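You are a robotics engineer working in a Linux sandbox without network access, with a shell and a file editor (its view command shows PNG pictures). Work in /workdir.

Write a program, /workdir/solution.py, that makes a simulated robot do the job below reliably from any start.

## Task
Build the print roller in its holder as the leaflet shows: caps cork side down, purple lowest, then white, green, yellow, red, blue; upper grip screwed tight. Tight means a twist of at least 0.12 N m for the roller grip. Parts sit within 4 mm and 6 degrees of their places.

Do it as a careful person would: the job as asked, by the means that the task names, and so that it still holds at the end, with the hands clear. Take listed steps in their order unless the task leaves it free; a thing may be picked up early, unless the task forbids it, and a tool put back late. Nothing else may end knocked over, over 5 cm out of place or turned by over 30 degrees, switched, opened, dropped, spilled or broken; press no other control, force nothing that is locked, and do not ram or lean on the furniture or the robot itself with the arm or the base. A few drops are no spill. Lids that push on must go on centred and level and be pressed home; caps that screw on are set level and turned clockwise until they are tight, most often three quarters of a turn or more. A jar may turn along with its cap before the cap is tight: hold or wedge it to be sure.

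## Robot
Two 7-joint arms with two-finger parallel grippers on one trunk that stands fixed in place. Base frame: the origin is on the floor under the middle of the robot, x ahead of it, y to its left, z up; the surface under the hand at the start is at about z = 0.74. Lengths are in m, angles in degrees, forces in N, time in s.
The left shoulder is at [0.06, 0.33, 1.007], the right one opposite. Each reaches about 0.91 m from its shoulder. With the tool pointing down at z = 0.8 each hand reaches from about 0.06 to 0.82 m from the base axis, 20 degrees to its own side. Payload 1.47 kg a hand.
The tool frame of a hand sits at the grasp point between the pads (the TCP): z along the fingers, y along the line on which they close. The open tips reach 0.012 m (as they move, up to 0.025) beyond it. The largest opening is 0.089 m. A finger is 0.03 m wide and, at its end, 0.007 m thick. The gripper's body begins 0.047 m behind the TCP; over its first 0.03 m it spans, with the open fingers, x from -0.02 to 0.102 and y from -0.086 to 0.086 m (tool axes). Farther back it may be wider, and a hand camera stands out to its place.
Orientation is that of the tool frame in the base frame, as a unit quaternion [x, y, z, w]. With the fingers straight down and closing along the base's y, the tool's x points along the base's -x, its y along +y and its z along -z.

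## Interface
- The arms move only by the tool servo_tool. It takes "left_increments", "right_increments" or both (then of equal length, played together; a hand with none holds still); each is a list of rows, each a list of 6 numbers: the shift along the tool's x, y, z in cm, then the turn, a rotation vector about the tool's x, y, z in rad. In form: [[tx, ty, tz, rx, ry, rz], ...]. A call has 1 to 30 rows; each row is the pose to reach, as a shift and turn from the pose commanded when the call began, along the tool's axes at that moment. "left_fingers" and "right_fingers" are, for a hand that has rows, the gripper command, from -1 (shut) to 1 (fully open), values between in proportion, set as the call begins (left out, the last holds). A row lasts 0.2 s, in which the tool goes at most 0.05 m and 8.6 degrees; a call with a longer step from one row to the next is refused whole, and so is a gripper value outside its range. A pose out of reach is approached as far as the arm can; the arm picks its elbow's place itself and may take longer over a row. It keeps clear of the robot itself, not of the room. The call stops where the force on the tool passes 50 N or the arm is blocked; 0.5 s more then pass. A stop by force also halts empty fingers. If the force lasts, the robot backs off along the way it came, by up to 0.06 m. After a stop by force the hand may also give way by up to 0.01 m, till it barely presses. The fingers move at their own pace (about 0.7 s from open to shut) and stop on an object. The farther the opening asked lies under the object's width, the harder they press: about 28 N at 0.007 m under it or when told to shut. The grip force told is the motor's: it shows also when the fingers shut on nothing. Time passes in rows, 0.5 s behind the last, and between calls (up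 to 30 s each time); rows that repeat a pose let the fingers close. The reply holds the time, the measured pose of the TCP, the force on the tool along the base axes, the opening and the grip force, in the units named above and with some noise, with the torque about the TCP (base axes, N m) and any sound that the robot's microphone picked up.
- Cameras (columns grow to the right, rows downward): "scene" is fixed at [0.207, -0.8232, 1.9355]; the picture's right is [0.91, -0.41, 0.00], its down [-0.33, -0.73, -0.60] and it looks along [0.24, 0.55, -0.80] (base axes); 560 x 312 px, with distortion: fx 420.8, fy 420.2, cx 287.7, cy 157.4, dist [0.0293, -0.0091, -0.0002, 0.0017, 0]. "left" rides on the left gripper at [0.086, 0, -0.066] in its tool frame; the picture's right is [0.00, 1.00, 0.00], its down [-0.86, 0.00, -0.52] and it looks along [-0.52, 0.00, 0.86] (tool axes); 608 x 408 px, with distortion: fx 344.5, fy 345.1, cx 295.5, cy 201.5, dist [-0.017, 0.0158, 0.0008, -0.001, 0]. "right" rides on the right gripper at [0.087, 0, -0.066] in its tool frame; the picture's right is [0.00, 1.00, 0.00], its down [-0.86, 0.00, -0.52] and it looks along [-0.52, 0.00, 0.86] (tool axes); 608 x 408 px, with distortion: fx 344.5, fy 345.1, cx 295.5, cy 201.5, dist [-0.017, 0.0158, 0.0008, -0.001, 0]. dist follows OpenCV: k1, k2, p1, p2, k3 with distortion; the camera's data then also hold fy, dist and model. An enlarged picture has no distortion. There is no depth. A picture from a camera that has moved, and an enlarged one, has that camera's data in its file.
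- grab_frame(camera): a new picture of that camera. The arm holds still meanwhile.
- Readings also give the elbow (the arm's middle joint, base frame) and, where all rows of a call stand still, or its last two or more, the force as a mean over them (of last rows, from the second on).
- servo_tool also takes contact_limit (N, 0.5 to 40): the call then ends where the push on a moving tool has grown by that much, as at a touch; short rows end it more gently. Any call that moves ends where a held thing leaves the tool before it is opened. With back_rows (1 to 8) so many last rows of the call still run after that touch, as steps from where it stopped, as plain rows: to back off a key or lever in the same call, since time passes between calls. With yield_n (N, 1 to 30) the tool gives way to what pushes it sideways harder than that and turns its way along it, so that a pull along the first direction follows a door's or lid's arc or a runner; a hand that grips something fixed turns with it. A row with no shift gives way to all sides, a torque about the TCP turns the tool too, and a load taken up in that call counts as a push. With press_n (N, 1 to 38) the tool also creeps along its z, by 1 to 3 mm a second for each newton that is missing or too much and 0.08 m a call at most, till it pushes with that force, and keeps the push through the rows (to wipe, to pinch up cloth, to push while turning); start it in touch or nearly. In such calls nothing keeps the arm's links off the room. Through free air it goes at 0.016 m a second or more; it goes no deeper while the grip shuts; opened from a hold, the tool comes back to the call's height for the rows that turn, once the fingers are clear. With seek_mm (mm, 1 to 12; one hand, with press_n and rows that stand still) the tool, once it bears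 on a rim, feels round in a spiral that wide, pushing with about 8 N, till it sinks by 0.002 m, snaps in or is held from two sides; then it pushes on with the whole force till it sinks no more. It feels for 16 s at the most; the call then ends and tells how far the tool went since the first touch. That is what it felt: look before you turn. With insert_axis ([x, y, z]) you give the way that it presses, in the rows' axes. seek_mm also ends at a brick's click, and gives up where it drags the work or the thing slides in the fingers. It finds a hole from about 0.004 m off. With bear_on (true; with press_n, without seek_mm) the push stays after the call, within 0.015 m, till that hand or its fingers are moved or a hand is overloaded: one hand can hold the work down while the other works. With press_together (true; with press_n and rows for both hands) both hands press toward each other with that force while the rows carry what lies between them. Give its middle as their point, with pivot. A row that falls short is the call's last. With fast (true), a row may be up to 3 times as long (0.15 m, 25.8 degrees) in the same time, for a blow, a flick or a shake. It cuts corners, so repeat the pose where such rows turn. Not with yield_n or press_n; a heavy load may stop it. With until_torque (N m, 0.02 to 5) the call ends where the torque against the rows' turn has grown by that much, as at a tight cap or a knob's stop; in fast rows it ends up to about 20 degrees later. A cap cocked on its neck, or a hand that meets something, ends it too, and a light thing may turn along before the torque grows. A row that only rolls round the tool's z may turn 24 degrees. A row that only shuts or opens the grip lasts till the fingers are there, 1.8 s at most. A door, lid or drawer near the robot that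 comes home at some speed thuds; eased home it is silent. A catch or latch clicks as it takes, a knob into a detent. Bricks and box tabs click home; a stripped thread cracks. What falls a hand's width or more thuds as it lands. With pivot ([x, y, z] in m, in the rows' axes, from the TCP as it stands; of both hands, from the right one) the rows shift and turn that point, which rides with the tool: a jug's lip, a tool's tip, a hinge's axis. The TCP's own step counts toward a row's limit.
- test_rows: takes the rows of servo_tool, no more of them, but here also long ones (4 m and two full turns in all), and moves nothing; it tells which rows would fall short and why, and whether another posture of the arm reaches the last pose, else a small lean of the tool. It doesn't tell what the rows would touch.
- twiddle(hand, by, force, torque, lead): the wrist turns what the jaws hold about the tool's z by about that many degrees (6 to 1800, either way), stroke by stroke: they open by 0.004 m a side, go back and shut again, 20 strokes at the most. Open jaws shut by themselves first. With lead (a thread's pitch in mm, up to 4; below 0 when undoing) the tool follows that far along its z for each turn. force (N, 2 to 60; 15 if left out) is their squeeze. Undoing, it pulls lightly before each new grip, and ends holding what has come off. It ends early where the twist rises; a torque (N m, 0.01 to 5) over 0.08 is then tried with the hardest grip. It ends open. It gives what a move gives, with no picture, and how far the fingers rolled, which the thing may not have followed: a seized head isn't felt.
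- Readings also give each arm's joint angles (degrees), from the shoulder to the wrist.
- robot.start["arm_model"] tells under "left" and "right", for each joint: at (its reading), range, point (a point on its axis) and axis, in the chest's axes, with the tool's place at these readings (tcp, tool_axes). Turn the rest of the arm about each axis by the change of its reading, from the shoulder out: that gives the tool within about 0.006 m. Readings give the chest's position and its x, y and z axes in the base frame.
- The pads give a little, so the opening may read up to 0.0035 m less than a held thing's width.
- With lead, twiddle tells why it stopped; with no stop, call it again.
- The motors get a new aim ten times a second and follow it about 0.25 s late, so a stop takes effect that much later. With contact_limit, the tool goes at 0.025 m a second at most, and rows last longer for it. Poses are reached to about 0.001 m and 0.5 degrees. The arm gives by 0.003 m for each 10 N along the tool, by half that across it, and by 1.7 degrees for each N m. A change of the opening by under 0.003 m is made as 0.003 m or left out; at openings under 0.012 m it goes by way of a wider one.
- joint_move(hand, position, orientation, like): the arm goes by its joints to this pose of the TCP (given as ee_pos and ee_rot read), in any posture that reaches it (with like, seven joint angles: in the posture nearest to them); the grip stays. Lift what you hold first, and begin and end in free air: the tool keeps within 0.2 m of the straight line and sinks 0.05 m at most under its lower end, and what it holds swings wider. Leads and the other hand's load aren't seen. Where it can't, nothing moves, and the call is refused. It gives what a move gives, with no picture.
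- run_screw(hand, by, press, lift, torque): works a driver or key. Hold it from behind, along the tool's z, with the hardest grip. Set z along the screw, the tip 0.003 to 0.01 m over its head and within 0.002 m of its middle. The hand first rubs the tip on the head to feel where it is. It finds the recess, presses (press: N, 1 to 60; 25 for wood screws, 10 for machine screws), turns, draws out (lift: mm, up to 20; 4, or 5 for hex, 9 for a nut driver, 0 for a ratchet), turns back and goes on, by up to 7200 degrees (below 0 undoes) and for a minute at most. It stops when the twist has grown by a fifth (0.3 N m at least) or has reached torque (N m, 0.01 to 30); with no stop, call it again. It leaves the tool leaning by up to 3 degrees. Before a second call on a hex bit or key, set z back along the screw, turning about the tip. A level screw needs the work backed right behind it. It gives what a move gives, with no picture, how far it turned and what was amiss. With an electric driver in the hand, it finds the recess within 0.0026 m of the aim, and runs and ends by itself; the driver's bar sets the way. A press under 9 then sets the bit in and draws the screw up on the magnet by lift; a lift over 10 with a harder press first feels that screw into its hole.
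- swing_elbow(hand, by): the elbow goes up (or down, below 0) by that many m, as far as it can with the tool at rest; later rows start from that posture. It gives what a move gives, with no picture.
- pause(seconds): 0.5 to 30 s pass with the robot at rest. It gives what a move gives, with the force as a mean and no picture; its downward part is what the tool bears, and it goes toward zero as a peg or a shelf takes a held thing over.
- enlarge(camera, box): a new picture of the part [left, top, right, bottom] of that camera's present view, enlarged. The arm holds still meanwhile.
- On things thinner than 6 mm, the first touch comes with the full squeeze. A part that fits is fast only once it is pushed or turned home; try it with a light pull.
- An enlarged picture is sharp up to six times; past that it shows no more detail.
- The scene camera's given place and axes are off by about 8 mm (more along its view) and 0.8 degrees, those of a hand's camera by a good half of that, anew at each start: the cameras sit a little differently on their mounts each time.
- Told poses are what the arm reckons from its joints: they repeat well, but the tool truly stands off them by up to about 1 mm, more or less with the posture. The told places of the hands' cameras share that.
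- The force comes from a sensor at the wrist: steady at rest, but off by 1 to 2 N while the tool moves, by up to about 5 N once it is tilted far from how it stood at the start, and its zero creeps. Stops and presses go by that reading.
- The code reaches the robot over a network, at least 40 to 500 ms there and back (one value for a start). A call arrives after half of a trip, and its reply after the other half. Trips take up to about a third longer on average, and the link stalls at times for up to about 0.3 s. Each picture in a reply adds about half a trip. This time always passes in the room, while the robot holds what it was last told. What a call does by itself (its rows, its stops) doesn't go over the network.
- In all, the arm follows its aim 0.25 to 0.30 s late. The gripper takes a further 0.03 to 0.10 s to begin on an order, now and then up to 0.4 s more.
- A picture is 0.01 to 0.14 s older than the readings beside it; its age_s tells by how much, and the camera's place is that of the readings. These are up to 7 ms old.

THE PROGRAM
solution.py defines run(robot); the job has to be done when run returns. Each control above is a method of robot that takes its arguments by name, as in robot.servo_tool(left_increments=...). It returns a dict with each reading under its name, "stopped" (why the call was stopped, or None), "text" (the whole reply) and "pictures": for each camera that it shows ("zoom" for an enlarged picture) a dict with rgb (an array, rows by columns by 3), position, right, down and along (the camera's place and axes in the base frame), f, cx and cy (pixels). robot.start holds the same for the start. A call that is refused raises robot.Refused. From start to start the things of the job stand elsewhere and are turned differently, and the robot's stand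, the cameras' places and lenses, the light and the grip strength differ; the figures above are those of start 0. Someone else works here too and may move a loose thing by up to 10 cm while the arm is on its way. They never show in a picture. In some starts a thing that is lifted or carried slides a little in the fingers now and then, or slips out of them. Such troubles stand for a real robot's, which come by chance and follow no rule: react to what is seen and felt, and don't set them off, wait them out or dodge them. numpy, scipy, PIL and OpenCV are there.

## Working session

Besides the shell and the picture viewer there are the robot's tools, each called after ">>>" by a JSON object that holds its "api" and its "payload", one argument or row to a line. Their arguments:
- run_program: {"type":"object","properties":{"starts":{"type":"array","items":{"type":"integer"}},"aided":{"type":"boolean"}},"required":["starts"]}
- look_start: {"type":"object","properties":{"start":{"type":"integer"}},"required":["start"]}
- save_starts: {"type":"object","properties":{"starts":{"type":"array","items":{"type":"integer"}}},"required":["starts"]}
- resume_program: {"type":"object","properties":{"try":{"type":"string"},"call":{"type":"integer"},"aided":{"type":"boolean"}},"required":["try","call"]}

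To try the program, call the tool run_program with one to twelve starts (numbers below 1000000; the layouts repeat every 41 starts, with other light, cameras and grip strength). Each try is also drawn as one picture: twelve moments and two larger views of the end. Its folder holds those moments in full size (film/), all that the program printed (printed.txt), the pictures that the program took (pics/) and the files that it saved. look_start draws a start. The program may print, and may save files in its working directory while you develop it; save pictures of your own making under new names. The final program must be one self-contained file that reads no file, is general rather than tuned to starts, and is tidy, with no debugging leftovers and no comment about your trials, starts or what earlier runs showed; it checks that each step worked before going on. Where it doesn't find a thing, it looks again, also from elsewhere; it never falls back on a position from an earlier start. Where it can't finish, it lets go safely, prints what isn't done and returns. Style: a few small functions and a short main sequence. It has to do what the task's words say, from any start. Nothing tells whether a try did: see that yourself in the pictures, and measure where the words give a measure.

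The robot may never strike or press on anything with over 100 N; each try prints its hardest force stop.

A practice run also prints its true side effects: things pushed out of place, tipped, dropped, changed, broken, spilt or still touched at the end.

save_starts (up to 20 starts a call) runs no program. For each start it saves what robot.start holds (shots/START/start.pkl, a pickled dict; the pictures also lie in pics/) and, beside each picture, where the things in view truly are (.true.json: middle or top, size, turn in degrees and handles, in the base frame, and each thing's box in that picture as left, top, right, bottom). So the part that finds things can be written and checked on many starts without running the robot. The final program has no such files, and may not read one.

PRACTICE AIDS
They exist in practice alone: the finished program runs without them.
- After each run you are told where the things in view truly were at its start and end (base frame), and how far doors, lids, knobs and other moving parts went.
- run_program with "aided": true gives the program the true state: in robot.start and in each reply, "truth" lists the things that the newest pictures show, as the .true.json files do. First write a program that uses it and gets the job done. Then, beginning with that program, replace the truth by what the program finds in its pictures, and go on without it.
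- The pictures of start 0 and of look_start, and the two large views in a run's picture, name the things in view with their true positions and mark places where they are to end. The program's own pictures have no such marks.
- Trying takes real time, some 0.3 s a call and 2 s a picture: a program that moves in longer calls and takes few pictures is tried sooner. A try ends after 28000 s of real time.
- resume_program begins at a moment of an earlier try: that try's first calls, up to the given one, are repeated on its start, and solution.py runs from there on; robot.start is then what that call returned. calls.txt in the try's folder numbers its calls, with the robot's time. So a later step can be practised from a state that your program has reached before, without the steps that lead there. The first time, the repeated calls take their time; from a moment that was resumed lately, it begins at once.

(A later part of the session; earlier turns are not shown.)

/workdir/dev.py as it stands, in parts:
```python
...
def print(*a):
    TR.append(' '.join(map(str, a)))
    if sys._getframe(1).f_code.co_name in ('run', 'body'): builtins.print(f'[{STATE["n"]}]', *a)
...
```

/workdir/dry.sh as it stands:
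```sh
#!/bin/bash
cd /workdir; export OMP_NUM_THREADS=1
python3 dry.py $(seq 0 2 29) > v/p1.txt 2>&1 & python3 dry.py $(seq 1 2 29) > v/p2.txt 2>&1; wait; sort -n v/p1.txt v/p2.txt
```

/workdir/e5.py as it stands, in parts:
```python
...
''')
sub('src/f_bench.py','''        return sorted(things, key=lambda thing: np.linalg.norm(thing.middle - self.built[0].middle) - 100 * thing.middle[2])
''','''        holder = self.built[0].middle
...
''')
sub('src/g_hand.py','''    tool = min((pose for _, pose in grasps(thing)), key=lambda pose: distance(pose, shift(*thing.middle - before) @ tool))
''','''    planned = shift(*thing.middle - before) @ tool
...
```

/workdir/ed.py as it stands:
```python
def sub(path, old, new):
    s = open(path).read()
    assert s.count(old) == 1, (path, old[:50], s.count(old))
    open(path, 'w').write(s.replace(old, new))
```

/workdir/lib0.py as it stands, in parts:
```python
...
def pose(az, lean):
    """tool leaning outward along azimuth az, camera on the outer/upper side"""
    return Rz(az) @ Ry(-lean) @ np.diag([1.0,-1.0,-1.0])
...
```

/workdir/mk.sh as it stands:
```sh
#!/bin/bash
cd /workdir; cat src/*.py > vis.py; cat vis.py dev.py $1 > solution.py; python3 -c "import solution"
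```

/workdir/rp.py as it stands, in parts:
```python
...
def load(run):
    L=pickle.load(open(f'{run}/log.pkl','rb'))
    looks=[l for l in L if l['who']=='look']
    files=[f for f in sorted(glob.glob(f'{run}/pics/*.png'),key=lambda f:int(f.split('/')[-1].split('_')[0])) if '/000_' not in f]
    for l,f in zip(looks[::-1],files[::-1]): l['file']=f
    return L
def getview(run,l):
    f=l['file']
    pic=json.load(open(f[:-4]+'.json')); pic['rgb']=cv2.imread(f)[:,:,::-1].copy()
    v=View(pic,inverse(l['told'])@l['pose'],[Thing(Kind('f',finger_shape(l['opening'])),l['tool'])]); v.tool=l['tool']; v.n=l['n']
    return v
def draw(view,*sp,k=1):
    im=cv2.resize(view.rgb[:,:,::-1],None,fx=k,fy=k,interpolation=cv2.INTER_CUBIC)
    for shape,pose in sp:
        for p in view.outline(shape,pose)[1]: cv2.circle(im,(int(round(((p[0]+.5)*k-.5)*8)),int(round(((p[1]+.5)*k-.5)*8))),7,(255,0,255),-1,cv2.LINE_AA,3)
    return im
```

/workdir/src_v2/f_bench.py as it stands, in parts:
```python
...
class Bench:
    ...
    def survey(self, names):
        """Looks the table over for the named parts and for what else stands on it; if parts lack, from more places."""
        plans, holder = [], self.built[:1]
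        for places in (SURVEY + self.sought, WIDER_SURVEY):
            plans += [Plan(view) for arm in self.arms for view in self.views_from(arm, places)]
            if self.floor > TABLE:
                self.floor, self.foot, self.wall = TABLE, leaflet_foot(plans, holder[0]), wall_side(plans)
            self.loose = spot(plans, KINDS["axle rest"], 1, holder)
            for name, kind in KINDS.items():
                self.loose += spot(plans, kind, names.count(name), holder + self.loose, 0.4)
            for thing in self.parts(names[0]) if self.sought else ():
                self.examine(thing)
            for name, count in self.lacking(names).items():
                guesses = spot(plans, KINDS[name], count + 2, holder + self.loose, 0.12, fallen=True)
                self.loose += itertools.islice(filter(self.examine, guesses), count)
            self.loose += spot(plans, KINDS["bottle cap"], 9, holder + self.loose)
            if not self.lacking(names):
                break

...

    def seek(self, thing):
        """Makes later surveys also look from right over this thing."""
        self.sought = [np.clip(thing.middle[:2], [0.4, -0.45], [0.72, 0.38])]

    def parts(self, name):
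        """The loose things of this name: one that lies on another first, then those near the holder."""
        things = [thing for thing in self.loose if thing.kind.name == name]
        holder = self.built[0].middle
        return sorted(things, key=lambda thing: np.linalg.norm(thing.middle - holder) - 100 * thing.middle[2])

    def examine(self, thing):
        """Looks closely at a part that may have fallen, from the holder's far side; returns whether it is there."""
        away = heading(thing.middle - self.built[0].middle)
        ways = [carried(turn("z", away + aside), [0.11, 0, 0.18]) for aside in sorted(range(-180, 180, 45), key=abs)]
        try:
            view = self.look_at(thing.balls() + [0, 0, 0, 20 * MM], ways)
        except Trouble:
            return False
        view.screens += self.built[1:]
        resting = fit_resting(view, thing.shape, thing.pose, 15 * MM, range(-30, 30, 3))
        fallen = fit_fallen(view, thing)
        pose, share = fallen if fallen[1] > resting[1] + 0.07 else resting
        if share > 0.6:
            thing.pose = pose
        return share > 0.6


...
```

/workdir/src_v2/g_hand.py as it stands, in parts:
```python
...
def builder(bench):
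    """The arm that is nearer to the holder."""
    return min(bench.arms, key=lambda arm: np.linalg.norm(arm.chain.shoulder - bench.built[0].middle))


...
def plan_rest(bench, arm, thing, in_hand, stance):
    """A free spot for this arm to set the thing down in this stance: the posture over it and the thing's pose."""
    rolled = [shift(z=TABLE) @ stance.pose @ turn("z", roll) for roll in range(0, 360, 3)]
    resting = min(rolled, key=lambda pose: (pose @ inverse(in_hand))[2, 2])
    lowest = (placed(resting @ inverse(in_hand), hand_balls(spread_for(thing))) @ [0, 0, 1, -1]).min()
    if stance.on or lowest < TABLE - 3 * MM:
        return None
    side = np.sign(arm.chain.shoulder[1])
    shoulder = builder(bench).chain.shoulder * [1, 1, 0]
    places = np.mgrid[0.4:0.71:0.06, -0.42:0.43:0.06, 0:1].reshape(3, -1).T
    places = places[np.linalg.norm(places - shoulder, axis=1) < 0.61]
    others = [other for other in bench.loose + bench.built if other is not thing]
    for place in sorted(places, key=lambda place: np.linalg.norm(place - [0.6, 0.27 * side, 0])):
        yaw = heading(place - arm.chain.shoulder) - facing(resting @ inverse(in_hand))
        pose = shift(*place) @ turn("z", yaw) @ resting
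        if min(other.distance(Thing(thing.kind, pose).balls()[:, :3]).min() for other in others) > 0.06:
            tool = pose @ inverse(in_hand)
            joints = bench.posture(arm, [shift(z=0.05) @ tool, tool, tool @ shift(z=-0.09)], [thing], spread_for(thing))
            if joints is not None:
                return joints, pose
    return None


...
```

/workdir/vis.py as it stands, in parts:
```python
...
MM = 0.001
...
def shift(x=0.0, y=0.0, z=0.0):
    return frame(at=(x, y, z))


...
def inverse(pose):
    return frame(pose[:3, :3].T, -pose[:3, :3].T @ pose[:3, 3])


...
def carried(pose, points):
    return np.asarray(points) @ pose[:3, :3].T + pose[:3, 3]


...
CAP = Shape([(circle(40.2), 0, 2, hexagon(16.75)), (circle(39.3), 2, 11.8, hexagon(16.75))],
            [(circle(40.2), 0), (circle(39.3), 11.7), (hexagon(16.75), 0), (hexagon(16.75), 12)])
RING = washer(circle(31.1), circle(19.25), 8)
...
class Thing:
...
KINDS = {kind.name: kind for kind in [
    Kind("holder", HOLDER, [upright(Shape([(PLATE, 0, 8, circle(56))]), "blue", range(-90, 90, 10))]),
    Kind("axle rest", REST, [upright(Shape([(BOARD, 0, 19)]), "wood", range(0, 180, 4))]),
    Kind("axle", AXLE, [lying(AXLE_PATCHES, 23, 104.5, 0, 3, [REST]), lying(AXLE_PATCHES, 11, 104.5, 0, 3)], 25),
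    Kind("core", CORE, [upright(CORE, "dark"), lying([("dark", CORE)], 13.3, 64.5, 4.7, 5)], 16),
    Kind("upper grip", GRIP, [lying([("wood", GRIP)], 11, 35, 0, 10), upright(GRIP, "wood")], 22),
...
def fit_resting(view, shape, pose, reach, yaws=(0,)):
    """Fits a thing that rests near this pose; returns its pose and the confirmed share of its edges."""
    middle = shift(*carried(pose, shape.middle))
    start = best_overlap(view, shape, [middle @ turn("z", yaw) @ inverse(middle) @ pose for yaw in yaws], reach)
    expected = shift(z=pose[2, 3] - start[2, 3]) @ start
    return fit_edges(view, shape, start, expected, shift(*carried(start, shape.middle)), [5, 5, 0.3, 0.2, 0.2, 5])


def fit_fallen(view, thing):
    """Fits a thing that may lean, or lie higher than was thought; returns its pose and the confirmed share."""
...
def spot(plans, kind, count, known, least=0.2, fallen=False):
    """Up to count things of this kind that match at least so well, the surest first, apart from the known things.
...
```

```bash
cd /workdir && cat > e7.py <<'E'
from ed import sub
sub('src/f_bench.py','''                guesses = spot(plans, KINDS[name], count + 2, holder + self.loose, 0.12, fallen=True)
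''','''                guesses = spot(plans, KINDS[name], count + 2, holder + self.loose, 0.12, fallen=True)
                guesses += self.hiding_places(KINDS[name])
''')
sub('src/f_bench.py','''    def seek(self, thing):''','''    def hiding_places(self, kind):
        """Cork hardly shows on wood, so a ring that was lost is also sought all along the axle's rest."""
        rests = self.parts("axle rest") if kind.shape is RING and self.built[1:] else []
        return [Thing(kind, rest.pose @ shift(x * MM, 0, 5 * MM)) for rest in rests for x in (0, 30, -30, 60, -60)]

    def seek(self, thing):''')
sub('src/f_bench.py','''        if share > 0.6:
            thing.pose = pose
''','''        on_edge = thing.shape is CAP and abs(pose[2, 2]) < 0.2  # its looks then tell little of its height
        if share > 0.6:
            thing.pose = resting[0] if on_edge else pose
''')
sub('src/g_hand.py','''    shoulder = builder(bench).chain.shoulder * [1, 1, 0]
    places = np.mgrid[0.4:0.71:0.06, -0.42:0.43:0.06, 0:1].reshape(3, -1).T
    places = places[np.linalg.norm(places - shoulder, axis=1) < 0.61]
''','''    taker, reach = (arm, 0.55) if stance in thing.kind.upsets else (builder(bench), 0.61)
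    places = np.mgrid[0.4:0.71:0.06, -0.42:0.43:0.06, 0:1].reshape(3, -1).T
    places = places[np.linalg.norm((places - taker.chain.shoulder)[:, :2], axis=1) < reach]
''')
E
python3 e7.py && ./mk.sh && cat > t35.py <<'E'
from rp import *
ims=[]
for run in sorted(glob.glob('runs/044_*'))+['runs/042_start53']:
    L=load(run); St=[l for l in L if l['who']=='state']
    rest=[Thing(KINDS[n],np.array(p)) for n,p in St[-1]['loose'] if n=='axle rest'][0]
    done=[]
    for e in [l for l in L if l['who']=='examine']:
        loc=carried(inverse(rest.pose),e['pose'][:3,3])*1000
        if abs(loc[0])>90 or abs(loc[1])>45 or any(np.linalg.norm(loc-d)<6 for d in done): continue
        done.append(loc)
        v=getview(run,[l for l in L if l['who']=='look' and l['n']==e['n']][0]); out=[]
        for x in (-60,-30,0,30,60):
            if abs(x-loc[0])>35: continue
            t=Thing(KINDS['cork ring'],rest.pose@shift(x*MM,0,5*MM))
            r=fit_resting(v,RING,t.pose,15*MM,range(-30,30,30)); f=fit_fallen(v,t)
            p,s=f if f[1]>r[1]+.07 else r
            out.append((x,round(float(s),2),np.round(carried(inverse(rest.pose),carried(p,RING.middle))*1000).tolist(),round(np.degrees(np.arccos(p[2,2])))))
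            if s>0.6: ims.append(cv2.resize(draw(v,(RING,p)),(380,255)))
        print(run[9:],e['n'],e['shape'],loc.round(),out,flush=True)
ims=(ims+[ims[0]*0]*12)[:12]
cv2.imwrite('v/a.png',np.vstack([np.hstack(ims[k:k+4]) for k in (0,4,8)]))
E
python3 t35.py
```

```text
start1 263 RING [74. -9.  0.] [(60, 0.3, [53.0, 12.0, 9.0], 0)]
start1 364 RING [66. -9.  0.] [(60, 0.39, [63.0, 10.0, 9.0], 0)]
start1 447 RING [ 56. -45.   0.] [(30, 0.18, [44.0, -14.0, 8.0], 26), (60, 0.23, [54.0, -7.0, 9.0], 0)]
start1 480 RING [-33. -10.  -0.] [(-60, 0.29, [-64.0, 15.0, 15.0], 13), (-30, 0.98, [-31.0, -2.0, 17.0], 0), (0, 0.36, [-4.0, -5.0, 9.0], 0)]
start1 547 CAP [-6. 33. -0.] [(-30, 0.99, [-32.0, -2.0, 17.0], 0), (0, 0.27, [-8.0, 16.0, 13.0], 11)]
start1 558 RING [-47.  11.   0.] [(-60, 0.28, [-63.0, 14.0, 9.0], 0), (-30, 0.99, [-31.0, -2.0, 17.0], 0)]
start1 697 RING [-63.  11.  -0.] [(-60, 0.33, [-69.0, 9.0, 2.0], 21), (-30, 0.97, [-32.0, -2.0, 17.0], 0)]
start12 149 CAP [ 23. -10.   0.] [(0, 0.26, [19.0, -5.0, 10.0], 19), (30, 0.38, [32.0, -9.0, 15.0], 15)]
start12 223 RING [ 9. 28.  0.] [(0, 0.22, [-10.0, 9.0, 6.0], 21), (30, 0.2, [37.0, 14.0, 9.0], 0)]
start12 393 RING [66. 12. -0.] [(60, 0.36, [69.0, 11.0, 2.0], 13)]
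start12 395 RING [-39.  -5.   0.] [(-60, 0.97, [-41.0, -4.0, 14.0], 16), (-30, 0.97, [-41.0, -4.0, 14.0], 16)]
start12 665 CAP [ 9.  3. 12.] [(0, 0.55, [2.0, 16.0, 19.0], 11), (30, 0.47, [13.0, 6.0, 13.0], 19)]
start12 667 CAP [ 7.  5. 18.] [(0, 0.57, [-1.0, 13.0, 22.0], 12), (30, 0.47, [13.0, 5.0, 12.0], 20)]
start12 806 RING [-37. -37.   0.] [(-60, 0.71, [-78.0, -10.0, 9.0], 11), (-30, 0.31, [-49.0, -10.0, 13.0], 11)]
start26 280 RING [-73.  18.   0.] [(-60, 0.47, [-67.0, 15.0, 7.0], 14)]
start26 481 RING [72. 10. -0.] [(60, 0.47, [70.0, 7.0, -1.0], 10)]
start26 661 RING [-65.  10.   0.] [(-60, 0.32, [-65.0, 12.0, 9.0], 0), (-30, 0.58, [-21.0, 12.0, 12.0], 7)]
start26 691 RING [-71.  11.   0.] [(-60, 0.38, [-67.0, 10.0, 5.0], 10)]
start26 752 CAP [-69. -24.   0.] [(-60, 0.45, [-67.0, -19.0, 9.0], 0)]
start26 763 RING [-50.  10.   0.] [(-60, 0.5, [-64.0, -15.0, 22.0], 10), (-30, 0.3, [-20.0, 8.0, 9.0], 0)]
start26 860 RING [ 47. -33.  -0.] [(30, 0.33, [32.0, 15.0, 29.0], 12), (60, 0.24, [61.0, -5.0, 9.0], 0)]
start26 895 RING [45. 10. -0.] [(30, 0.27, [15.0, 12.0, 9.0], 0), (60, 0.36, [53.0, 13.0, 21.0], 12)]
start26 961 RING [ 54. -10.  -0.] [(30, 0.37, [20.0, 13.0, 17.0], 15), (60, 0.33, [51.0, 9.0, 9.0], 0)]
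start26 995 RING [ 45. -26.  -0.] [(30, 0.33, [33.0, -14.0, 20.0], 21), (60, 0.4, [61.0, 14.0, 14.0], 18)]
start26 1076 CAP [-35.  11.  12.] [(-60, 0.33, [-44.0, 13.0, 9.0], 0), (-30, 0.42, [-33.0, 13.0, 15.0], 16)]
start26 1084 RING [-39.  12.   0.] [(-60, 0.34, [-66.0, 13.0, 9.0], 0), (-30, 0.42, [-35.0, 17.0, 22.0], 18)]
start26 1086 RING [-47.  -7.   0.] [(-60, 0.43, [-66.0, 13.0, 9.0], 0), (-30, 0.47, [-32.0, 16.0, 16.0], 16)]
start26 1111 CAP [-42.  10.  12.] [(-60, 0.44, [-49.0, 15.0, 15.0], 15), (-30, 0.49, [-37.0, 14.0, 18.0], 19)]
start26 1122 CAP [-41.  18.  22.] [(-60, 0.46, [-50.0, 11.0, 13.0], 14), (-30, 0.47, [-39.0, 8.0, 18.0], 17)]
start26 1223 RING [-5. -5.  0.] [(-30, 0.35, [-11.0, -6.0, 9.0], 0), (0, 0.96, [-5.0, -2.0, 10.0], 0)]
start5 242 CAP [60. 38. 20.] [(30, 0.38, [35.0, 13.0, 18.0], 11), (60, 0.33, [57.0, 12.0, 21.0], 9)]
start5 439 RING [-57.   7.   0.] [(-60, 0.97, [-60.0, 9.0, 16.0], 20), (-30, 0.43, [-21.0, 8.0, 9.0], 17)]
start5 511 CAP [33. 14.  0.] [(0, 0.27, [-8.0, 11.0, 19.0], 8), (30, 0.43, [17.0, 14.0, 20.0], 10), (60, 0.22, [61.0, 10.0, 9.0], 0)]
start5 652 CAP [ 31. -16.   0.] [(0, 0.52, [-19.0, 0.0, 23.0], 10), (30, 0.35, [38.0, -8.0, 9.0], 0), (60, 0.33, [70.0, -11.0, 9.0], 0)]
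start5 751 RING [-40.   3.   0.] [(-60, 0.98, [-42.0, 8.0, 15.0], 16), (-30, 0.98, [-42.0, 8.0, 15.0], 16)]
start53 267 CAP [-27. -30.  -0.] [(-60, 0.29, [-56.0, 14.0, 26.0], 14), (-30, 0.45, [-33.0, -18.0, 15.0], 10), (0, 0.22, [-16.0, 12.0, 9.0], 0)]
```

View /workdir/v/a.png

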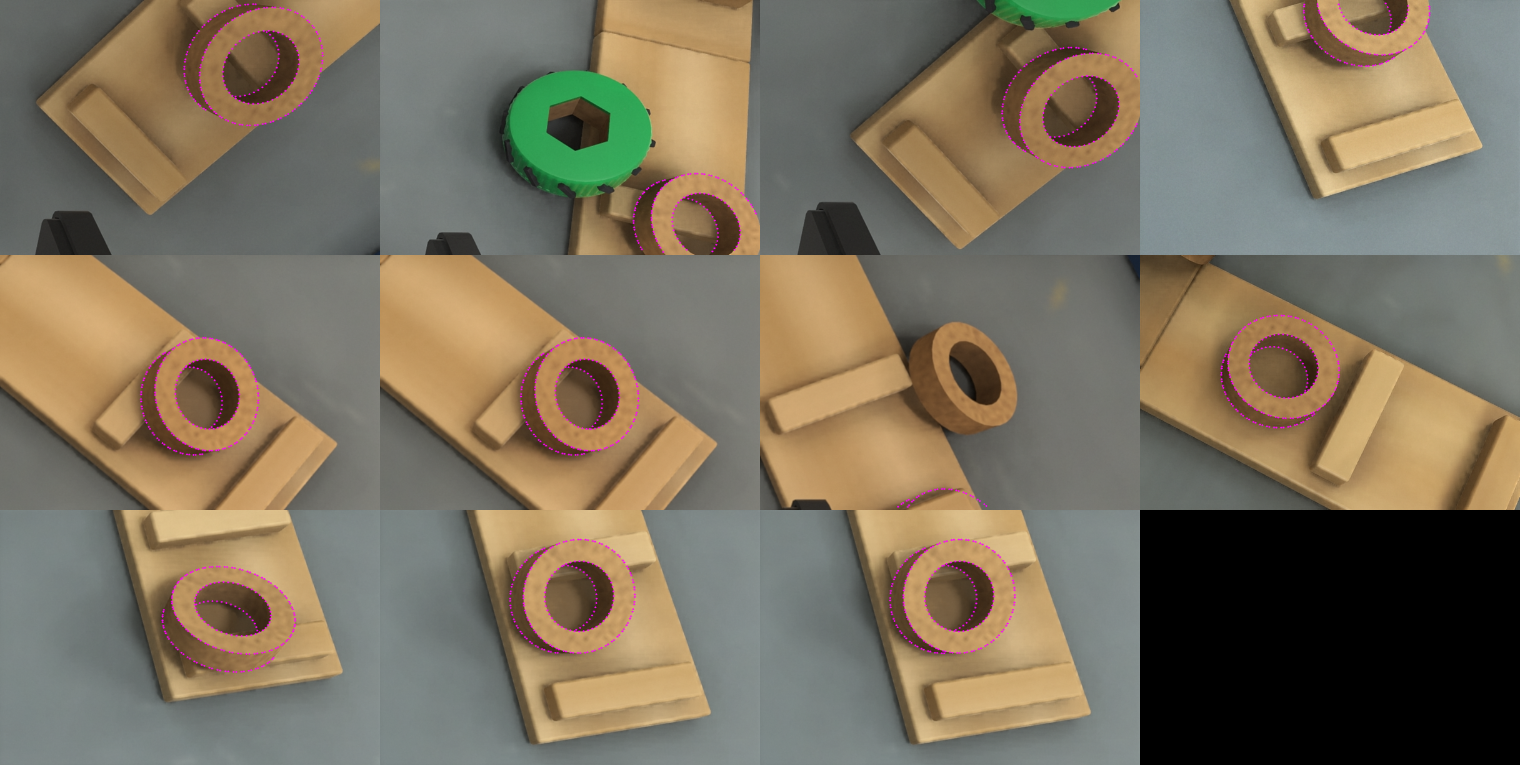

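```bash
cd /workdir && cat > e8.py <<'E'
from ed import sub
sub('src/f_bench.py','''        on_edge = thing.shape is CAP and abs(pose[2, 2]) < 0.2  # its looks then tell little of its height
        if share > 0.6:
            thing.pose = resting[0] if on_edge else pose
        return share > 0.6
''','''        if share < (0.75 if thing.shape is RING else 0.6):
            return False
        on_edge = thing.shape is CAP and abs(pose[2, 2]) < 0.2  # its looks then tell little of its height
        thing.pose = resting[0] if on_edge else pose
        return True
''')
E
python3 e8.py && ./mk.sh && awk 'length>120' vis.py; python3 -m pyflakes vis.py; ./dry.sh
```

```text
0 329 13 [] [] {0.02: 4, 0.04: 89} OK
1 337 14 [] [] {0.02: 4, 0.04: 91} OK
2 331 14 [] [] {0.02: 3, 0.04: 90} OK
3 330 13 [] [] {0.02: 3, 0.04: 91} OK
4 341 14 [] [] {0.02: 4, 0.04: 91} OK
5 329 11 ['short:let_go'] [] {0.02: 3, 0.04: 94} OK
6 333 17 [] [] {0.02: 4, 0.04: 90, 0: 1} OK
7 330 14 [] [] {0.02: 3, 0.04: 91} OK
8 328 12 [] [] {0.02: 3, 0.04: 93} OK
9 328 12 [] [] {0.02: 3, 0.04: 91} OK
10 348 19 [] [] {0.02: 3, 0.04: 94, 0: 1} OK
11 347 18 [] [] {0.02: 5, 0.04: 93} OK
12 335 14 [] [] {0.02: 3, 0.04: 94} OK
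13 330 14 [] [] {0.02: 3, 0.04: 91} OK
14 342 17 ['views 7/8'] [] {0.02: 9, 0.04: 85, 0: 2} OK
15 347 15 [] [] {0.02: 4, 0.04: 93, 0: 1} OK
16 329 15 [] [] {0.02: 4, 0.04: 92, 0: 1} OK
17 334 15 [] [] {0.02: 6, 0.04: 91} OK
18 332 13 [] [] {0.02: 4, 0.04: 93} OK
19 323 14 [] [] {0.02: 4, 0.04: 89, 0: 1} OK
20 353 18 [] [] {0.02: 6, 0.04: 94} OK
21 331 17 [] [] {0.02: 3, 0.04: 92, 0: 2} OK
22 351 15 [] [] {0.02: 5, 0.04: 93} OK
23 323 15 [] [] {0.02: 3, 0.04: 91, 0: 1} OK
24 344 14 [] [] {0.02: 3, 0.04: 95} OK
25 323 14 [] [] {0.02: 4, 0.04: 90} OK
26 333 17 [] [] {0.02: 4, 0.04: 92, 0: 1} OK
27 331 17 [] [] {0.02: 3, 0.04: 93, 0: 1} OK
28 329 14 [] [] {0.02: 5, 0.04: 90} OK
29 322 10 ['short:let_go'] [] {0.02: 3, 0.04: 92} OK
python3.13: No module named pyflakes
```

```bash
cd /workdir && ./mk.sh && cp vis.py solution.py && rm -rf src_v3 && cp -r src src_v3 && cp vis.py final_v3.py && python3 -c "import solution; print(solution.run)" && md5sum solution.py && grep -n "open(\|pickle\|truth\|imwrite\|STATE" solution.py
```

```text
<function run at 0x7fcb4cb09080>
56e3a50b597aa47d5f476552ec586a29  solution.py
```

>>> {"api": "run_program", "payload": {
  "starts": [30,31,32,33,34,35,36,37,38,39,40]
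}}

```text
start 30: the program ran to its end; ended at 942 s after 483 calls; force stops 0; side effects: none; picture: runs/045_start30/film.png
truly, at the start (base frame, m): roller axle middle [0.674, 0.155, 0.763], turned -180.0 degrees; roller core middle [0.697, 0.017, 0.804], turned -162.0 degrees; violet print cap middle [0.627, -0.293, 0.746], turned 80.0 degrees; cork ring middle [0.601, -0.159, 0.744], turned 46.0 degrees; white print cap middle [0.546, 0.056, 0.746], turned -122.0 degrees; cork ring middle [0.614, 0.351, 0.744], turned -118.0 degrees; green print cap middle [0.484, -0.026, 0.746], turned -139.0 degrees; cork ring middle [0.711, -0.125, 0.744], turned 23.0 degrees; yellow print cap middle [0.655, 0.266, 0.746], turned 75.0 degrees; cork ring middle [0.748, 0.408, 0.744], turned 142.0 degrees; red print cap middle [0.76, 0.339, 0.746], turned -159.0 degrees; cork ring middle [0.591, -0.087, 0.744], turned 163.0 degrees; blue print cap middle [0.796, -0.27, 0.746], turned -38.0 degrees; end disc middle [0.549, 0.346, 0.744], turned -150.0 degrees; roller grip middle [0.761, -0.348, 0.751], turned 36.0 degrees; axle rest middle [0.654, 0.155, 0.749], turned -90.0 degrees
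truly, at the end (base frame, m): roller axle middle [0.639, 0.005, 0.853], turned -34.0 degrees; roller core middle [0.639, 0.005, 0.882], turned -94.0 degrees; violet print cap middle [0.639, 0.005, 0.832], turned 86.0 degrees; cork ring middle [0.638, 0.005, 0.881], turned 65.0 degrees; white print cap middle [0.638, 0.005, 0.852], turned -154.0 degrees; cork ring middle [0.638, 0.006, 0.901], turned -158.0 degrees; green print cap middle [0.639, 0.005, 0.871], turned -153.0 degrees; cork ring middle [0.638, 0.005, 0.862], turned 26.0 degrees; yellow print cap middle [0.638, 0.006, 0.891], turned 26.0 degrees; cork ring middle [0.638, 0.005, 0.921], turned 100.0 degrees; red print cap middle [0.638, 0.006, 0.911], turned 147.0 degrees; cork ring middle [0.639, 0.005, 0.842], turned 151.0 degrees; blue print cap middle [0.638, 0.006, 0.931], turned -33.0 degrees; end disc middle [0.638, 0.005, 0.941], turned -156.0 degrees; roller grip middle [0.639, 0.005, 0.982], turned -113.0 degrees
Setback: the purple cap is not where it was.
The roller is built and its upper grip is tight.

start 31: the program ran to its end; ended at 1020 s after 454 calls; force stops 0; side effects: none; picture: runs/045_start31/film.png
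truly, at the start (base frame, m): roller axle middle [0.634, 0.169, 0.763], turned -178.0 degrees; roller core middle [0.708, -0.29, 0.804], turned 171.0 degrees; violet print cap middle [0.612, -0.373, 0.746], turned -6.0 degrees; cork ring middle [0.72, -0.357, 0.744], turned 55.0 degrees; white print cap middle [0.338, 0.299, 0.746], turned -166.0 degrees; cork ring middle [0.671, 0.342, 0.744], turned -177.0 degrees; green print cap middle [0.552, -0.13, 0.746], turned 147.0 degrees; cork ring middle [0.541, -0.261, 0.744], turned -15.0 degrees; yellow print cap middle [0.769, 0.37, 0.746], turned -156.0 degrees; cork ring middle [0.541, 0.359, 0.744], turned 107.0 degrees; red print cap middle [0.651, 0.474, 0.746], turned -133.0 degrees; cork ring middle [0.674, -0.133, 0.744], turned -151.0 degrees; blue print cap middle [0.491, -0.007, 0.746], turned -63.0 degrees; end disc middle [0.851, 0.348, 0.744], turned -157.0 degrees; roller grip middle [0.392, -0.012, 0.751], turned 133.0 degrees; axle rest middle [0.615, 0.169, 0.749], turned -88.0 degrees
truly, at the end (base frame, m): roller axle middle [0.589, 0.055, 0.853], turned -34.0 degrees; roller core middle [0.589, 0.055, 0.882], turned -152.0 degrees; violet print cap middle [0.589, 0.055, 0.832], turned 28.0 degrees; white print cap middle [0.589, 0.055, 0.852], turned 87.0 degrees; cork ring middle [0.589, 0.055, 0.862], turned 144.0 degrees; green print cap middle [0.589, 0.055, 0.871], turned 146.0 degrees; yellow print cap middle [0.589, 0.055, 0.891], turned 148.0 degrees; cork ring middle [0.589, 0.055, 0.881], turned 67.0 degrees; red print cap middle [0.589, 0.055, 0.911], turned -153.0 degrees; cork ring middle [0.589, 0.054, 0.842], turned -131.0 degrees; blue print cap middle [0.589, 0.055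, 0.931], turned -33.0 degrees; end disc middle [0.589, 0.055, 0.941], turned -153.0 degrees; roller grip middle [0.589, 0.055, 0.982], turned 125.0 degrees
The roller is built and its upper grip is tight.

start 32: the program ran to its end; ended at 959 s after 438 calls; force stops 0; side effects: none; picture: runs/045_start32/film.png
truly, at the start (base frame, m): roller axle middle [0.681, 0.212, 0.763], turned 176.0 degrees; roller core middle [0.593, -0.026, 0.804], turned 96.0 degrees; violet print cap middle [0.798, -0.001, 0.746], turned -29.0 degrees; cork ring middle [0.756, -0.233, 0.744], turned 63.0 degrees; white print cap middle [0.791, 0.132, 0.746], turned -69.0 degrees; cork ring middle [0.708, 0.429, 0.744], turned 151.0 degrees; green print cap middle [0.711, -0.125, 0.746], turned -119.0 degrees; cork ring middle [0.679, -0.21, 0.744], turned 81.0 degrees; yellow print cap middle [0.888, 0.385, 0.746], turned -70.0 degrees; cork ring middle [0.718, 0.049, 0.744], turned -90.0 degrees; red print cap middle [0.632, 0.352, 0.746], turned -103.0 degrees; cork ring middle [0.707, 0.145, 0.744], turned 133.0 degrees; blue print cap middle [0.754, -0.375, 0.746], turned -99.0 degrees; end disc middle [0.797, 0.225, 0.744], turned 34.0 degrees; roller grip middle [0.615, -0.23, 0.751], turned -70.0 degrees; axle rest middle [0.661, 0.213, 0.749], turned -94.0 degrees
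truly, at the end (base frame, m): roller axle middle [0.639, 0.055, 0.853], turned -34.0 degrees; roller core middle [0.639, 0.055, 0.882], turned 151.0 degrees; violet print cap middle [0.639, 0.055, 0.832], turned -29.0 degrees; white print cap middle [0.639, 0.055, 0.852], turned -90.0 degrees; cork ring middle [0.639, 0.055, 0.921], turned 108.0 degrees; green print cap middle [0.639, 0.056, 0.871], turned -90.0 degrees; cork ring middle [0.639, 0.055, 0.881], turned 107.0 degrees; yellow print cap middle [0.639, 0.055, 0.891], turned -90.0 degrees; cork ring middle [0.639, 0.055, 0.842], turned -7.0 degrees; red print cap middle [0.639, 0.055, 0.911], turned -150.0 degrees; cork ring middle [0.639, 0.055, 0.862], turned 123.0 degrees; blue print cap middle [0.639, 0.055, 0.931], turned -89.0 degrees; end disc middle [0.639, 0.055, 0.941], turned 31.0 degrees; roller grip middle [0.639, 0.055, 0.982], turned -114.0 degrees
The roller is built and its upper grip is tight.

start 33: the program ran to its end; ended at 2495 s after 1360 calls; force stops 0; side effects: none; picture: runs/045_start33/film.png
truly, at the start (base frame, m): roller axle middle [0.724, 0.205, 0.763], turned -180.0 degrees; roller core middle [0.538, -0.16, 0.804], turned 82.0 degrees; violet print cap middle [0.667, -0.323, 0.746], turned 2.0 degrees; cork ring middle [0.739, -0.185, 0.744], turned 7.0 degrees; white print cap middle [0.489, 0.211, 0.746], turned 97.0 degrees; cork ring middle [0.794, 0.4, 0.744], turned 133.0 degrees; green print cap middle [0.765, -0.327, 0.746], turned -61.0 degrees; cork ring middle [0.726, -0.051, 0.744], turned -93.0 degrees; yellow print cap middle [0.602, 0.277, 0.746], turned 159.0 degrees; cork ring middle [0.587, 0.091, 0.744], turned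 146.0 degrees; red print cap middle [0.796, 0.107, 0.746], turned 46.0 degrees; cork ring middle [0.728, 0.146, 0.744], turned 9.0 degrees; blue print cap middle [0.625, -0.083, 0.746], turned -85.0 degrees; end disc middle [0.87, 0.43, 0.744], turned 11.0 degrees; roller grip middle [0.853, -0.271, 0.751], turned 16.0 degrees; axle rest middle [0.704, 0.205, 0.749], turned -90.0 degrees
truly, at the end (base frame, m): roller axle middle [0.689, 0.055, 0.853], turned -29.0 degrees; roller core middle [0.689, 0.055, 0.882], turned 151.0 degrees; violet print cap middle [0.689, 0.055, 0.832], turned 31.0 degrees; white print cap middle [0.688, 0.055, 0.852], turned 91.0 degrees; cork ring middle [0.689, 0.055, 0.921], turned 106.0 degrees; green print cap middle [0.688, 0.056, 0.872], turned -29.0 degrees; yellow print cap middle [0.689, 0.056, 0.891], turned 151.0 degrees; red print cap middle [0.689, 0.055, 0.911], turned 29.0 degrees; blue print cap middle [0.689, 0.055, 0.931], turned -88.0 degrees; end disc middle [0.689, 0.055, 0.941], turned -29.0 degrees; roller grip middle [0.46, -0.12, 0.775], turned -123.0 degrees
Setback: the upper grip cannot be held so that it goes on.
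Setback: the upper grip cannot be held so that it goes on.
Setback: the upper grip cannot be held so that it goes on.
Setback: the upper grip cannot be held so that it goes on.
Setback: the upper grip is not where it was.
Setback: the upper grip cannot be held so that it goes on.
Setback: the upper grip cannot be held so that it goes on.
Setback: the upper grip cannot be held so that it goes on.
Setback: the upper grip cannot be held so that it goes on.
Setback: the upper grip cannot be held so that it goes on.
Setback: the upper grip is not where it was.
Setback: the upper grip cannot be held so that it goes on.
Not done: putting the upper grip on, tightening the upper grip.

start 34: the program ran to its end; ended at 1041 s after 464 calls; force stops 0; side effects: none; picture: runs/045_start34/film.png
truly, at the start (base frame, m): roller axle middle [0.624, 0.251, 0.763], turned -180.0 degrees; roller core middle [0.522, -0.058, 0.804], turned 73.0 degrees; violet print cap middle [0.733, -0.241, 0.746], turned 64.0 degrees; cork ring middle [0.553, -0.171, 0.744], turned -13.0 degrees; white print cap middle [0.618, 0.335, 0.746], turned 61.0 degrees; cork ring middle [0.691, 0.374, 0.744], turned -155.0 degrees; green print cap middle [0.692, 0.145, 0.746], turned -164.0 degrees; cork ring middle [0.505, -0.327, 0.744], turned 54.0 degrees; yellow print cap middle [0.445, 0.266, 0.746], turned 13.0 degrees; cork ring middle [0.731, 0.002, 0.744], turned -105.0 degrees; red print cap middle [0.413, 0.375, 0.746], turned 84.0 degrees; cork ring middle [0.569, -0.391, 0.744], turned -145.0 degrees; blue print cap middle [0.634, -0.246, 0.746], turned -108.0 degrees; end disc middle [0.714, 0.474, 0.744], turned -156.0 degrees; roller grip middle [0.665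, -0.002, 0.751], turned -81.0 degrees; axle rest middle [0.605, 0.251, 0.749], turned -90.0 degrees
truly, at the end (base frame, m): roller axle middle [0.589, 0.055, 0.853], turned -34.0 degrees; roller core middle [0.589, 0.055, 0.882], turned 86.0 degrees; violet print cap middle [0.589, 0.055, 0.832], turned 86.0 degrees; white print cap middle [0.589, 0.056, 0.852], turned 25.0 degrees; cork ring middle [0.59, 0.055, 0.881], turned 173.0 degrees; green print cap middle [0.589, 0.055, 0.871], turned -155.0 degrees; cork ring middle [0.59, 0.055, 0.901], turned 89.0 degrees; yellow print cap middle [0.589, 0.055, 0.891], turned -36.0 degrees; cork ring middle [0.589, 0.056, 0.842], turned -82.0 degrees; red print cap middle [0.589, 0.055, 0.911], turned 85.0 degrees; cork ring middle [0.589, 0.056, 0.921], turned -118.0 degrees; blue print cap middle [0.589, 0.055, 0.931], turned -95.0 degrees; end disc middle [0.589, 0.055, 0.941], turned 145.0 degrees; roller grip middle [0.589, 0.055, 0.982], turned -113.0 degrees
Setback: the cork ring is not in the fingers.
The roller is built and its upper grip is tight.

start 35: the program ran to its end; ended at 1104 s after 529 calls; force stops 0; side effects: none; picture: runs/045_start35/film.png
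truly, at the start (base frame, m): roller axle middle [0.586, 0.261, 0.763], turned -179.0 degrees; roller core middle [0.703, 0.178, 0.804], turned 130.0 degrees; violet print cap middle [0.663, -0.228, 0.746], turned 70.0 degrees; cork ring middle [0.554, 0.008, 0.744], turned -133.0 degrees; white print cap middle [0.581, 0.392, 0.746], turned -100.0 degrees; cork ring middle [0.621, 0.329, 0.744], turned -84.0 degrees; green print cap middle [0.602, -0.12, 0.746], turned -93.0 degrees; cork ring middle [0.601, -0.356, 0.744], turned 167.0 degrees; yellow print cap middle [0.718, 0.099, 0.746], turned -39.0 degrees; cork ring middle [0.661, 0.525, 0.744], turned 116.0 degrees; red print cap middle [0.463, 0.406, 0.746], turned 7.0 degrees; cork ring middle [0.727, -0.204, 0.744], turned -123.0 degrees; blue print cap middle [0.552, 0.186, 0.746], turned 88.0 degrees; end disc middle [0.744, 0.426, 0.744], turned -95.0 degrees; roller grip middle [0.469, 0.124, 0.751], turned -148.0 degrees; axle rest middle [0.566, 0.26, 0.749], turned -89.0 degrees
truly, at the end (base frame, m): roller axle middle [0.589, 0.105, 0.853], turned -34.0 degrees; roller core middle [0.589, 0.105, 0.882], turned 143.0 degrees; violet print cap middle [0.589, 0.105, 0.832], turned 83.0 degrees; cork ring middle [0.589, 0.104, 0.842], turned -139.0 degrees; white print cap middle [0.589, 0.105, 0.852], turned -98.0 degrees; cork ring middle [0.589, 0.105, 0.862], turned -114.0 degrees; green print cap middle [0.589, 0.104, 0.871], turned -37.0 degrees; cork ring middle [0.589, 0.104, 0.921], turned -153.0 degrees; yellow print cap middle [0.589, 0.105, 0.891], turned -37.0 degrees; cork ring middle [0.588, 0.104, 0.901], turned 89.0 degrees; red print cap middle [0.589, 0.105, 0.911],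 turned -37.0 degrees; cork ring middle [0.589, 0.104, 0.881], turned -102.0 degrees; blue print cap middle [0.589, 0.105, 0.931], turned 81.0 degrees; end disc middle [0.589, 0.104, 0.941], turned -157.0 degrees; roller grip middle [0.589, 0.105, 0.982], turned -113.0 degrees
Setback: the core does not show in its place.
The roller is built and its upper grip is tight.

start 36: the program ran to its end; ended at 938 s after 475 calls; force stops 0; side effects: none; picture: runs/045_start36/film.png
truly, at the start (base frame, m): roller axle middle [0.624, 0.221, 0.763], turned 174.0 degrees; roller core middle [0.652, 0.147, 0.804], turned -155.0 degrees; violet print cap middle [0.66, -0.057, 0.746], turned -51.0 degrees; cork ring middle [0.501, -0.005, 0.744], turned -90.0 degrees; white print cap middle [0.829, 0.454, 0.746], turned 104.0 degrees; cork ring middle [0.495, 0.401, 0.744], turned -168.0 degrees; green print cap middle [0.498, -0.09, 0.746], turned -150.0 degrees; cork ring middle [0.566, -0.18, 0.744], turned 29.0 degrees; yellow print cap middle [0.5, 0.117, 0.746], turned -71.0 degrees; cork ring middle [0.56, 0.508, 0.744], turned 148.0 degrees; red print cap middle [0.412, 0.141, 0.746], turned -28.0 degrees; cork ring middle [0.511, 0.056, 0.744], turned 177.0 degrees; blue print cap middle [0.707, 0.076, 0.746], turned 34.0 degrees; end disc middle [0.547, 0.323, 0.744], turned -52.0 degrees; roller grip middle [0.591, -0.332, 0.751], turned 76.0 degrees; axle rest middle [0.604, 0.223, 0.749], turned -96.0 degrees
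truly, at the end (base frame, m): roller axle middle [0.589, 0.055, 0.853], turned -34.0 degrees; roller core middle [0.589, 0.055, 0.882], turned -156.0 degrees; violet print cap middle [0.589, 0.055, 0.832], turned -35.0 degrees; cork ring middle [0.59, 0.055, 0.862], turned -77.0 degrees; white print cap middle [0.589, 0.055, 0.852], turned 85.0 degrees; cork ring middle [0.589, 0.055, 0.901], turned 142.0 degrees; green print cap middle [0.589, 0.055, 0.871], turned -155.0 degrees; cork ring middle [0.589, 0.055, 0.881], turned 47.0 degrees; yellow print cap middle [0.589, 0.055, 0.891], turned -98.0 degrees; cork ring middle [0.589, 0.055, 0.921], turned 102.0 degrees; red print cap middle [0.589, 0.055, 0.911], turned -36.0 degrees; blue print cap middle [0.589, 0.055, 0.931], turned 24.0 degrees; end disc middle [0.589, 0.055, 0.941], turned -96.0 degrees; roller grip middle [0.589, 0.055, 0.982], turned -114.0 degrees
Setback: the cork ring is not in the fingers.
The roller is built and its upper grip is tight.

start 37: the program ran to its end; ended at 1017 s after 519 calls; force stops 0; side effects: none; picture: runs/045_start37/film.png
truly, at the start (base frame, m): roller axle middle [0.581, 0.126, 0.763], turned 176.0 degrees; roller core middle [0.658, -0.231, 0.804], turned -95.0 degrees; violet print cap middle [0.535, -0.15, 0.746], turned 100.0 degrees; cork ring middle [0.549, -0.214, 0.744], turned 17.0 degrees; white print cap middle [0.592, 0.3, 0.746], turned -94.0 degrees; cork ring middle [0.804, 0.232, 0.744], turned -140.0 degrees; green print cap middle [0.7, -0.032, 0.746], turned -154.0 degrees; cork ring middle [0.656, -0.445, 0.744], turned -52.0 degrees; yellow print cap middle [0.431, 0.189, 0.746], turned -150.0 degrees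; cork ring middle [0.733, 0.141, 0.744], turned -126.0 degrees; red print cap middle [0.522, 0.326, 0.746], turned -49.0 degrees; cork ring middle [0.656, -0.157, 0.744], turned 106.0 degrees; blue print cap middle [0.727, -0.27, 0.746], turned -72.0 degrees; end disc middle [0.487, 0.033, 0.744], turned 2.0 degrees; roller grip middle [0.572, -0.33, 0.751], turned -166.0 degrees; axle rest middle [0.561, 0.127, 0.749], turned -94.0 degrees
truly, at the end (base frame, m): roller axle middle [0.589, -0.045, 0.853], turned -34.0 degrees; roller core middle [0.589, -0.045, 0.882], turned -94.0 degrees; violet print cap middle [0.589, -0.045, 0.832], turned 86.0 degrees; white print cap middle [0.588, -0.045, 0.852], turned -154.0 degrees; green print cap middle [0.589, -0.044, 0.871], turned 145.0 degrees; yellow print cap middle [0.588, -0.045, 0.891], turned -154.0 degrees; red print cap middle [0.588, -0.045, 0.911], turned -94.0 degrees; blue print cap middle [0.589, -0.044, 0.931], turned -34.0 degrees; end disc middle [0.589, -0.044, 0.941], turned -34.0 degrees; roller grip middle [0.589, -0.045, 0.982], turned 166.0 degrees
Setback: the cork ring is not in the fingers.
Setback: the left arm was stopped on its way: stopped in row 5 (left hand): the held thing left the tool; the commanded pose is now the measured one.
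The roller is built and its upper grip is tight.

start 38: the program ran to its end; ended at 1016 s after 495 calls; force stops 0; side effects: none; picture: runs/045_start38/film.png
truly, at the start (base frame, m): roller axle middle [0.605, 0.207, 0.763], turned -174.0 degrees; roller core middle [0.505, -0.345, 0.804], turned -157.0 degrees; violet print cap middle [0.654, -0.182, 0.746], turned 49.0 degrees; cork ring middle [0.728, 0.011, 0.744], turned -75.0 degrees; white print cap middle [0.557, 0.315, 0.746], turned -7.0 degrees; cork ring middle [0.718, 0.331, 0.744], turned -99.0 degrees; green print cap middle [0.698, -0.257, 0.746], turned 110.0 degrees; cork ring middle [0.672, -0.019, 0.744], turned -153.0 degrees; yellow print cap middle [0.723, 0.401, 0.746], turned 68.0 degrees; cork ring middle [0.864, 0.428, 0.744], turned 133.0 degrees; red print cap middle [0.453, 0.434, 0.746], turned -162.0 degrees; cork ring middle [0.728, -0.163, 0.744], turned 95.0 degrees; blue print cap middle [0.498, -0.169, 0.746], turned -169.0 degrees; end disc middle [0.631, 0.317, 0.744], turned 167.0 degrees; roller grip middle [0.498, -0.058, 0.751], turned -58.0 degrees; axle rest middle [0.586, 0.205, 0.749], turned -84.0 degrees
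truly, at the end (base frame, m): roller axle middle [0.589, 0.055, 0.853], turned -34.0 degrees; roller core middle [0.589, 0.055, 0.882], turned -94.0 degrees; violet print cap middle [0.589, 0.055, 0.832], turned 86.0 degrees; cork ring middle [0.589, 0.054, 0.862], turned -79.0 degrees; white print cap middle [0.589, 0.055, 0.852], turned -34.0 degrees; cork ring middle [0.589, 0.055, 0.901], turned -123.0 degrees; green print cap middle [0.589, 0.055, 0.871], turned 146.0 degrees; yellow print cap middle [0.589, 0.055, 0.891], turned 27.0 degrees; red print cap middle [0.589, 0.055, 0.911], turned 147.0 degrees; cork ring middle [0.589, 0.055, 0.881], turned 121.0 degrees; blue print cap middle [0.589, 0.055, 0.931], turned -154.0 degrees; end disc middle [0.589, 0.055, 0.941], turned 146.0 degrees; roller grip middle [0.589, 0.055, 0.982], turned 129.0 degrees
Setback: the white cap is not in the fingers.
Setback: the green cap is not in the fingers.
The roller is built and its upper grip is tight.

start 39: the program ran to its end; ended at 810 s after 431 calls; force stops 0; side effects: none; picture: runs/045_start39/film.png
truly, at the start (base frame, m): roller axle middle [0.605, 0.223, 0.763], turned 176.0 degrees; roller core middle [0.571, -0.411, 0.804], turned -178.0 degrees; violet print cap middle [0.596, -0.347, 0.746], turned 74.0 degrees; cork ring middle [0.519, -0.156, 0.744], turned -8.0 degrees; white print cap middle [0.505, 0.297, 0.746], turned 100.0 degrees; cork ring middle [0.381, 0.023, 0.744], turned -51.0 degrees; green print cap middle [0.753, -0.179, 0.746], turned -68.0 degrees; cork ring middle [0.579, -0.055, 0.744], turned 169.0 degrees; yellow print cap middle [0.709, 0.457, 0.746], turned 89.0 degrees; cork ring middle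 [0.469, 0.016, 0.744], turned -13.0 degrees; red print cap middle [0.578, 0.435, 0.746], turned 18.0 degrees; cork ring middle [0.547, -0.228, 0.744], turned -16.0 degrees; blue print cap middle [0.596, -0.147, 0.746], turned 17.0 degrees; end disc middle [0.672, 0.53, 0.744], turned 140.0 degrees; roller grip middle [0.712, -0.277, 0.751], turned -113.0 degrees; axle rest middle [0.586, 0.224, 0.749], turned -94.0 degrees
truly, at the end (base frame, m): roller axle middle [0.589, 0.055, 0.853], turned -34.0 degrees; roller core middle [0.589, 0.055, 0.882], turned -90.0 degrees; violet print cap middle [0.589, 0.055, 0.832], turned 88.0 degrees; cork ring middle [0.589, 0.055, 0.901], turned 21.0 degrees; white print cap middle [0.588, 0.055, 0.852], turned 90.0 degrees; cork ring middle [0.589, 0.056, 0.881], turned -71.0 degrees; green print cap middle [0.589, 0.055, 0.871], turned -30.0 degrees; cork ring middle [0.589, 0.055, 0.842], turned 176.0 degrees; yellow print cap middle [0.589, 0.055, 0.891], turned 29.0 degrees; cork ring middle [0.589, 0.055, 0.862], turned -13.0 degrees; red print cap middle [0.589, 0.055, 0.911], turned -29.0 degrees; cork ring middle [0.589, 0.055, 0.921], turned 15.0 degrees; blue print cap middle [0.589, 0.055, 0.931], turned 30.0 degrees; end disc middle [0.589, 0.055, 0.941], turned 90.0 degrees; roller grip middle [0.589, 0.055, 0.982], turned -114.0 degrees
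The roller is built and its upper grip is tight.

start 40: the program ran to its end; ended at 1669 s after 773 calls; force stops 0; side effects: none; picture: runs/045_start40/film.png
truly, at the start (base frame, m): roller axle middle [0.658, 0.169, 0.763], turned -179.0 degrees; roller core middle [0.612, 0.084, 0.804], turned -23.0 degrees; violet print cap middle [0.696, -0.171, 0.746], turned -156.0 degrees; cork ring middle [0.795, 0.09, 0.744], turned -83.0 degrees; white print cap middle [0.486, 0.043, 0.746], turned -41.0 degrees; cork ring middle [0.803, 0.311, 0.744], turned -152.0 degrees; green print cap middle [0.628, -0.37, 0.746], turned -8.0 degrees; cork ring middle [0.725, -0.029, 0.744], turned -168.0 degrees; yellow print cap middle [0.697, 0.267, 0.746], turned -153.0 degrees; cork ring middle [0.473, 0.188, 0.744], turned -64.0 degrees; red print cap middle [0.705, 0.476, 0.746], turned 57.0 degrees; cork ring middle [0.549, -0.167, 0.744], turned 180.0 degrees; blue print cap middle [0.723, -0.39, 0.746], turned -38.0 degrees; end disc middle [0.733, 0.031, 0.744], turned -19.0 degrees; roller grip middle [0.767, -0.3, 0.751], turned -8.0 degrees; axle rest middle [0.638, 0.168, 0.749], turned -89.0 degrees
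truly, at the end (base frame, m): roller axle middle [0.639, 0.005, 0.853], turned 30.0 degrees; roller core middle [0.639, 0.005, 0.882], turned 30.0 degrees; violet print cap middle [0.639, 0.005, 0.832], turned -150.0 degrees; white print cap middle [0.639, 0.005, 0.852], turned -29.0 degrees; green print cap middle [0.639, 0.005, 0.871], turned 31.0 degrees; cork ring middle [0.688, 0.023, 0.749], turned -25.0 degrees; yellow print cap middle [0.639, 0.005, 0.891], turned 151.0 degrees; red print cap middle [0.639, 0.006, 0.911], turned 30.0 degrees; blue print cap middle [0.639, 0.005, 0.923], turned -29.0 degrees; end disc middle [0.733, 0.031, 0.744], turned -19.0 degrees; roller grip middle [0.767, -0.3, 0.751], turned -8.0 degrees
Setback: the right arm was stopped on its way: stopped (right hand): the held thing left the tool; the commanded pose is now the measured one.
Setback: the hands have no way to the cork ring.
Setback: the hands have no way to the cork ring.
Setback: the hands have no way to the cork ring.
Setback: the hands have no way to the cork ring.
Setback: the hands have no way to the cork ring.
Setback: the hands have no way to the cork ring.
Setback: the hands have no way to the cork ring.
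Setback: the blue cap is not in its place.
Setback: no blue cap lies ready in sight.
Setback: no blue cap lies ready in sight.
Setback: no blue cap lies ready in sight.
Not done: putting the blue cap on, putting the end disc on, putting the upper grip on, tightening the upper grip.
```

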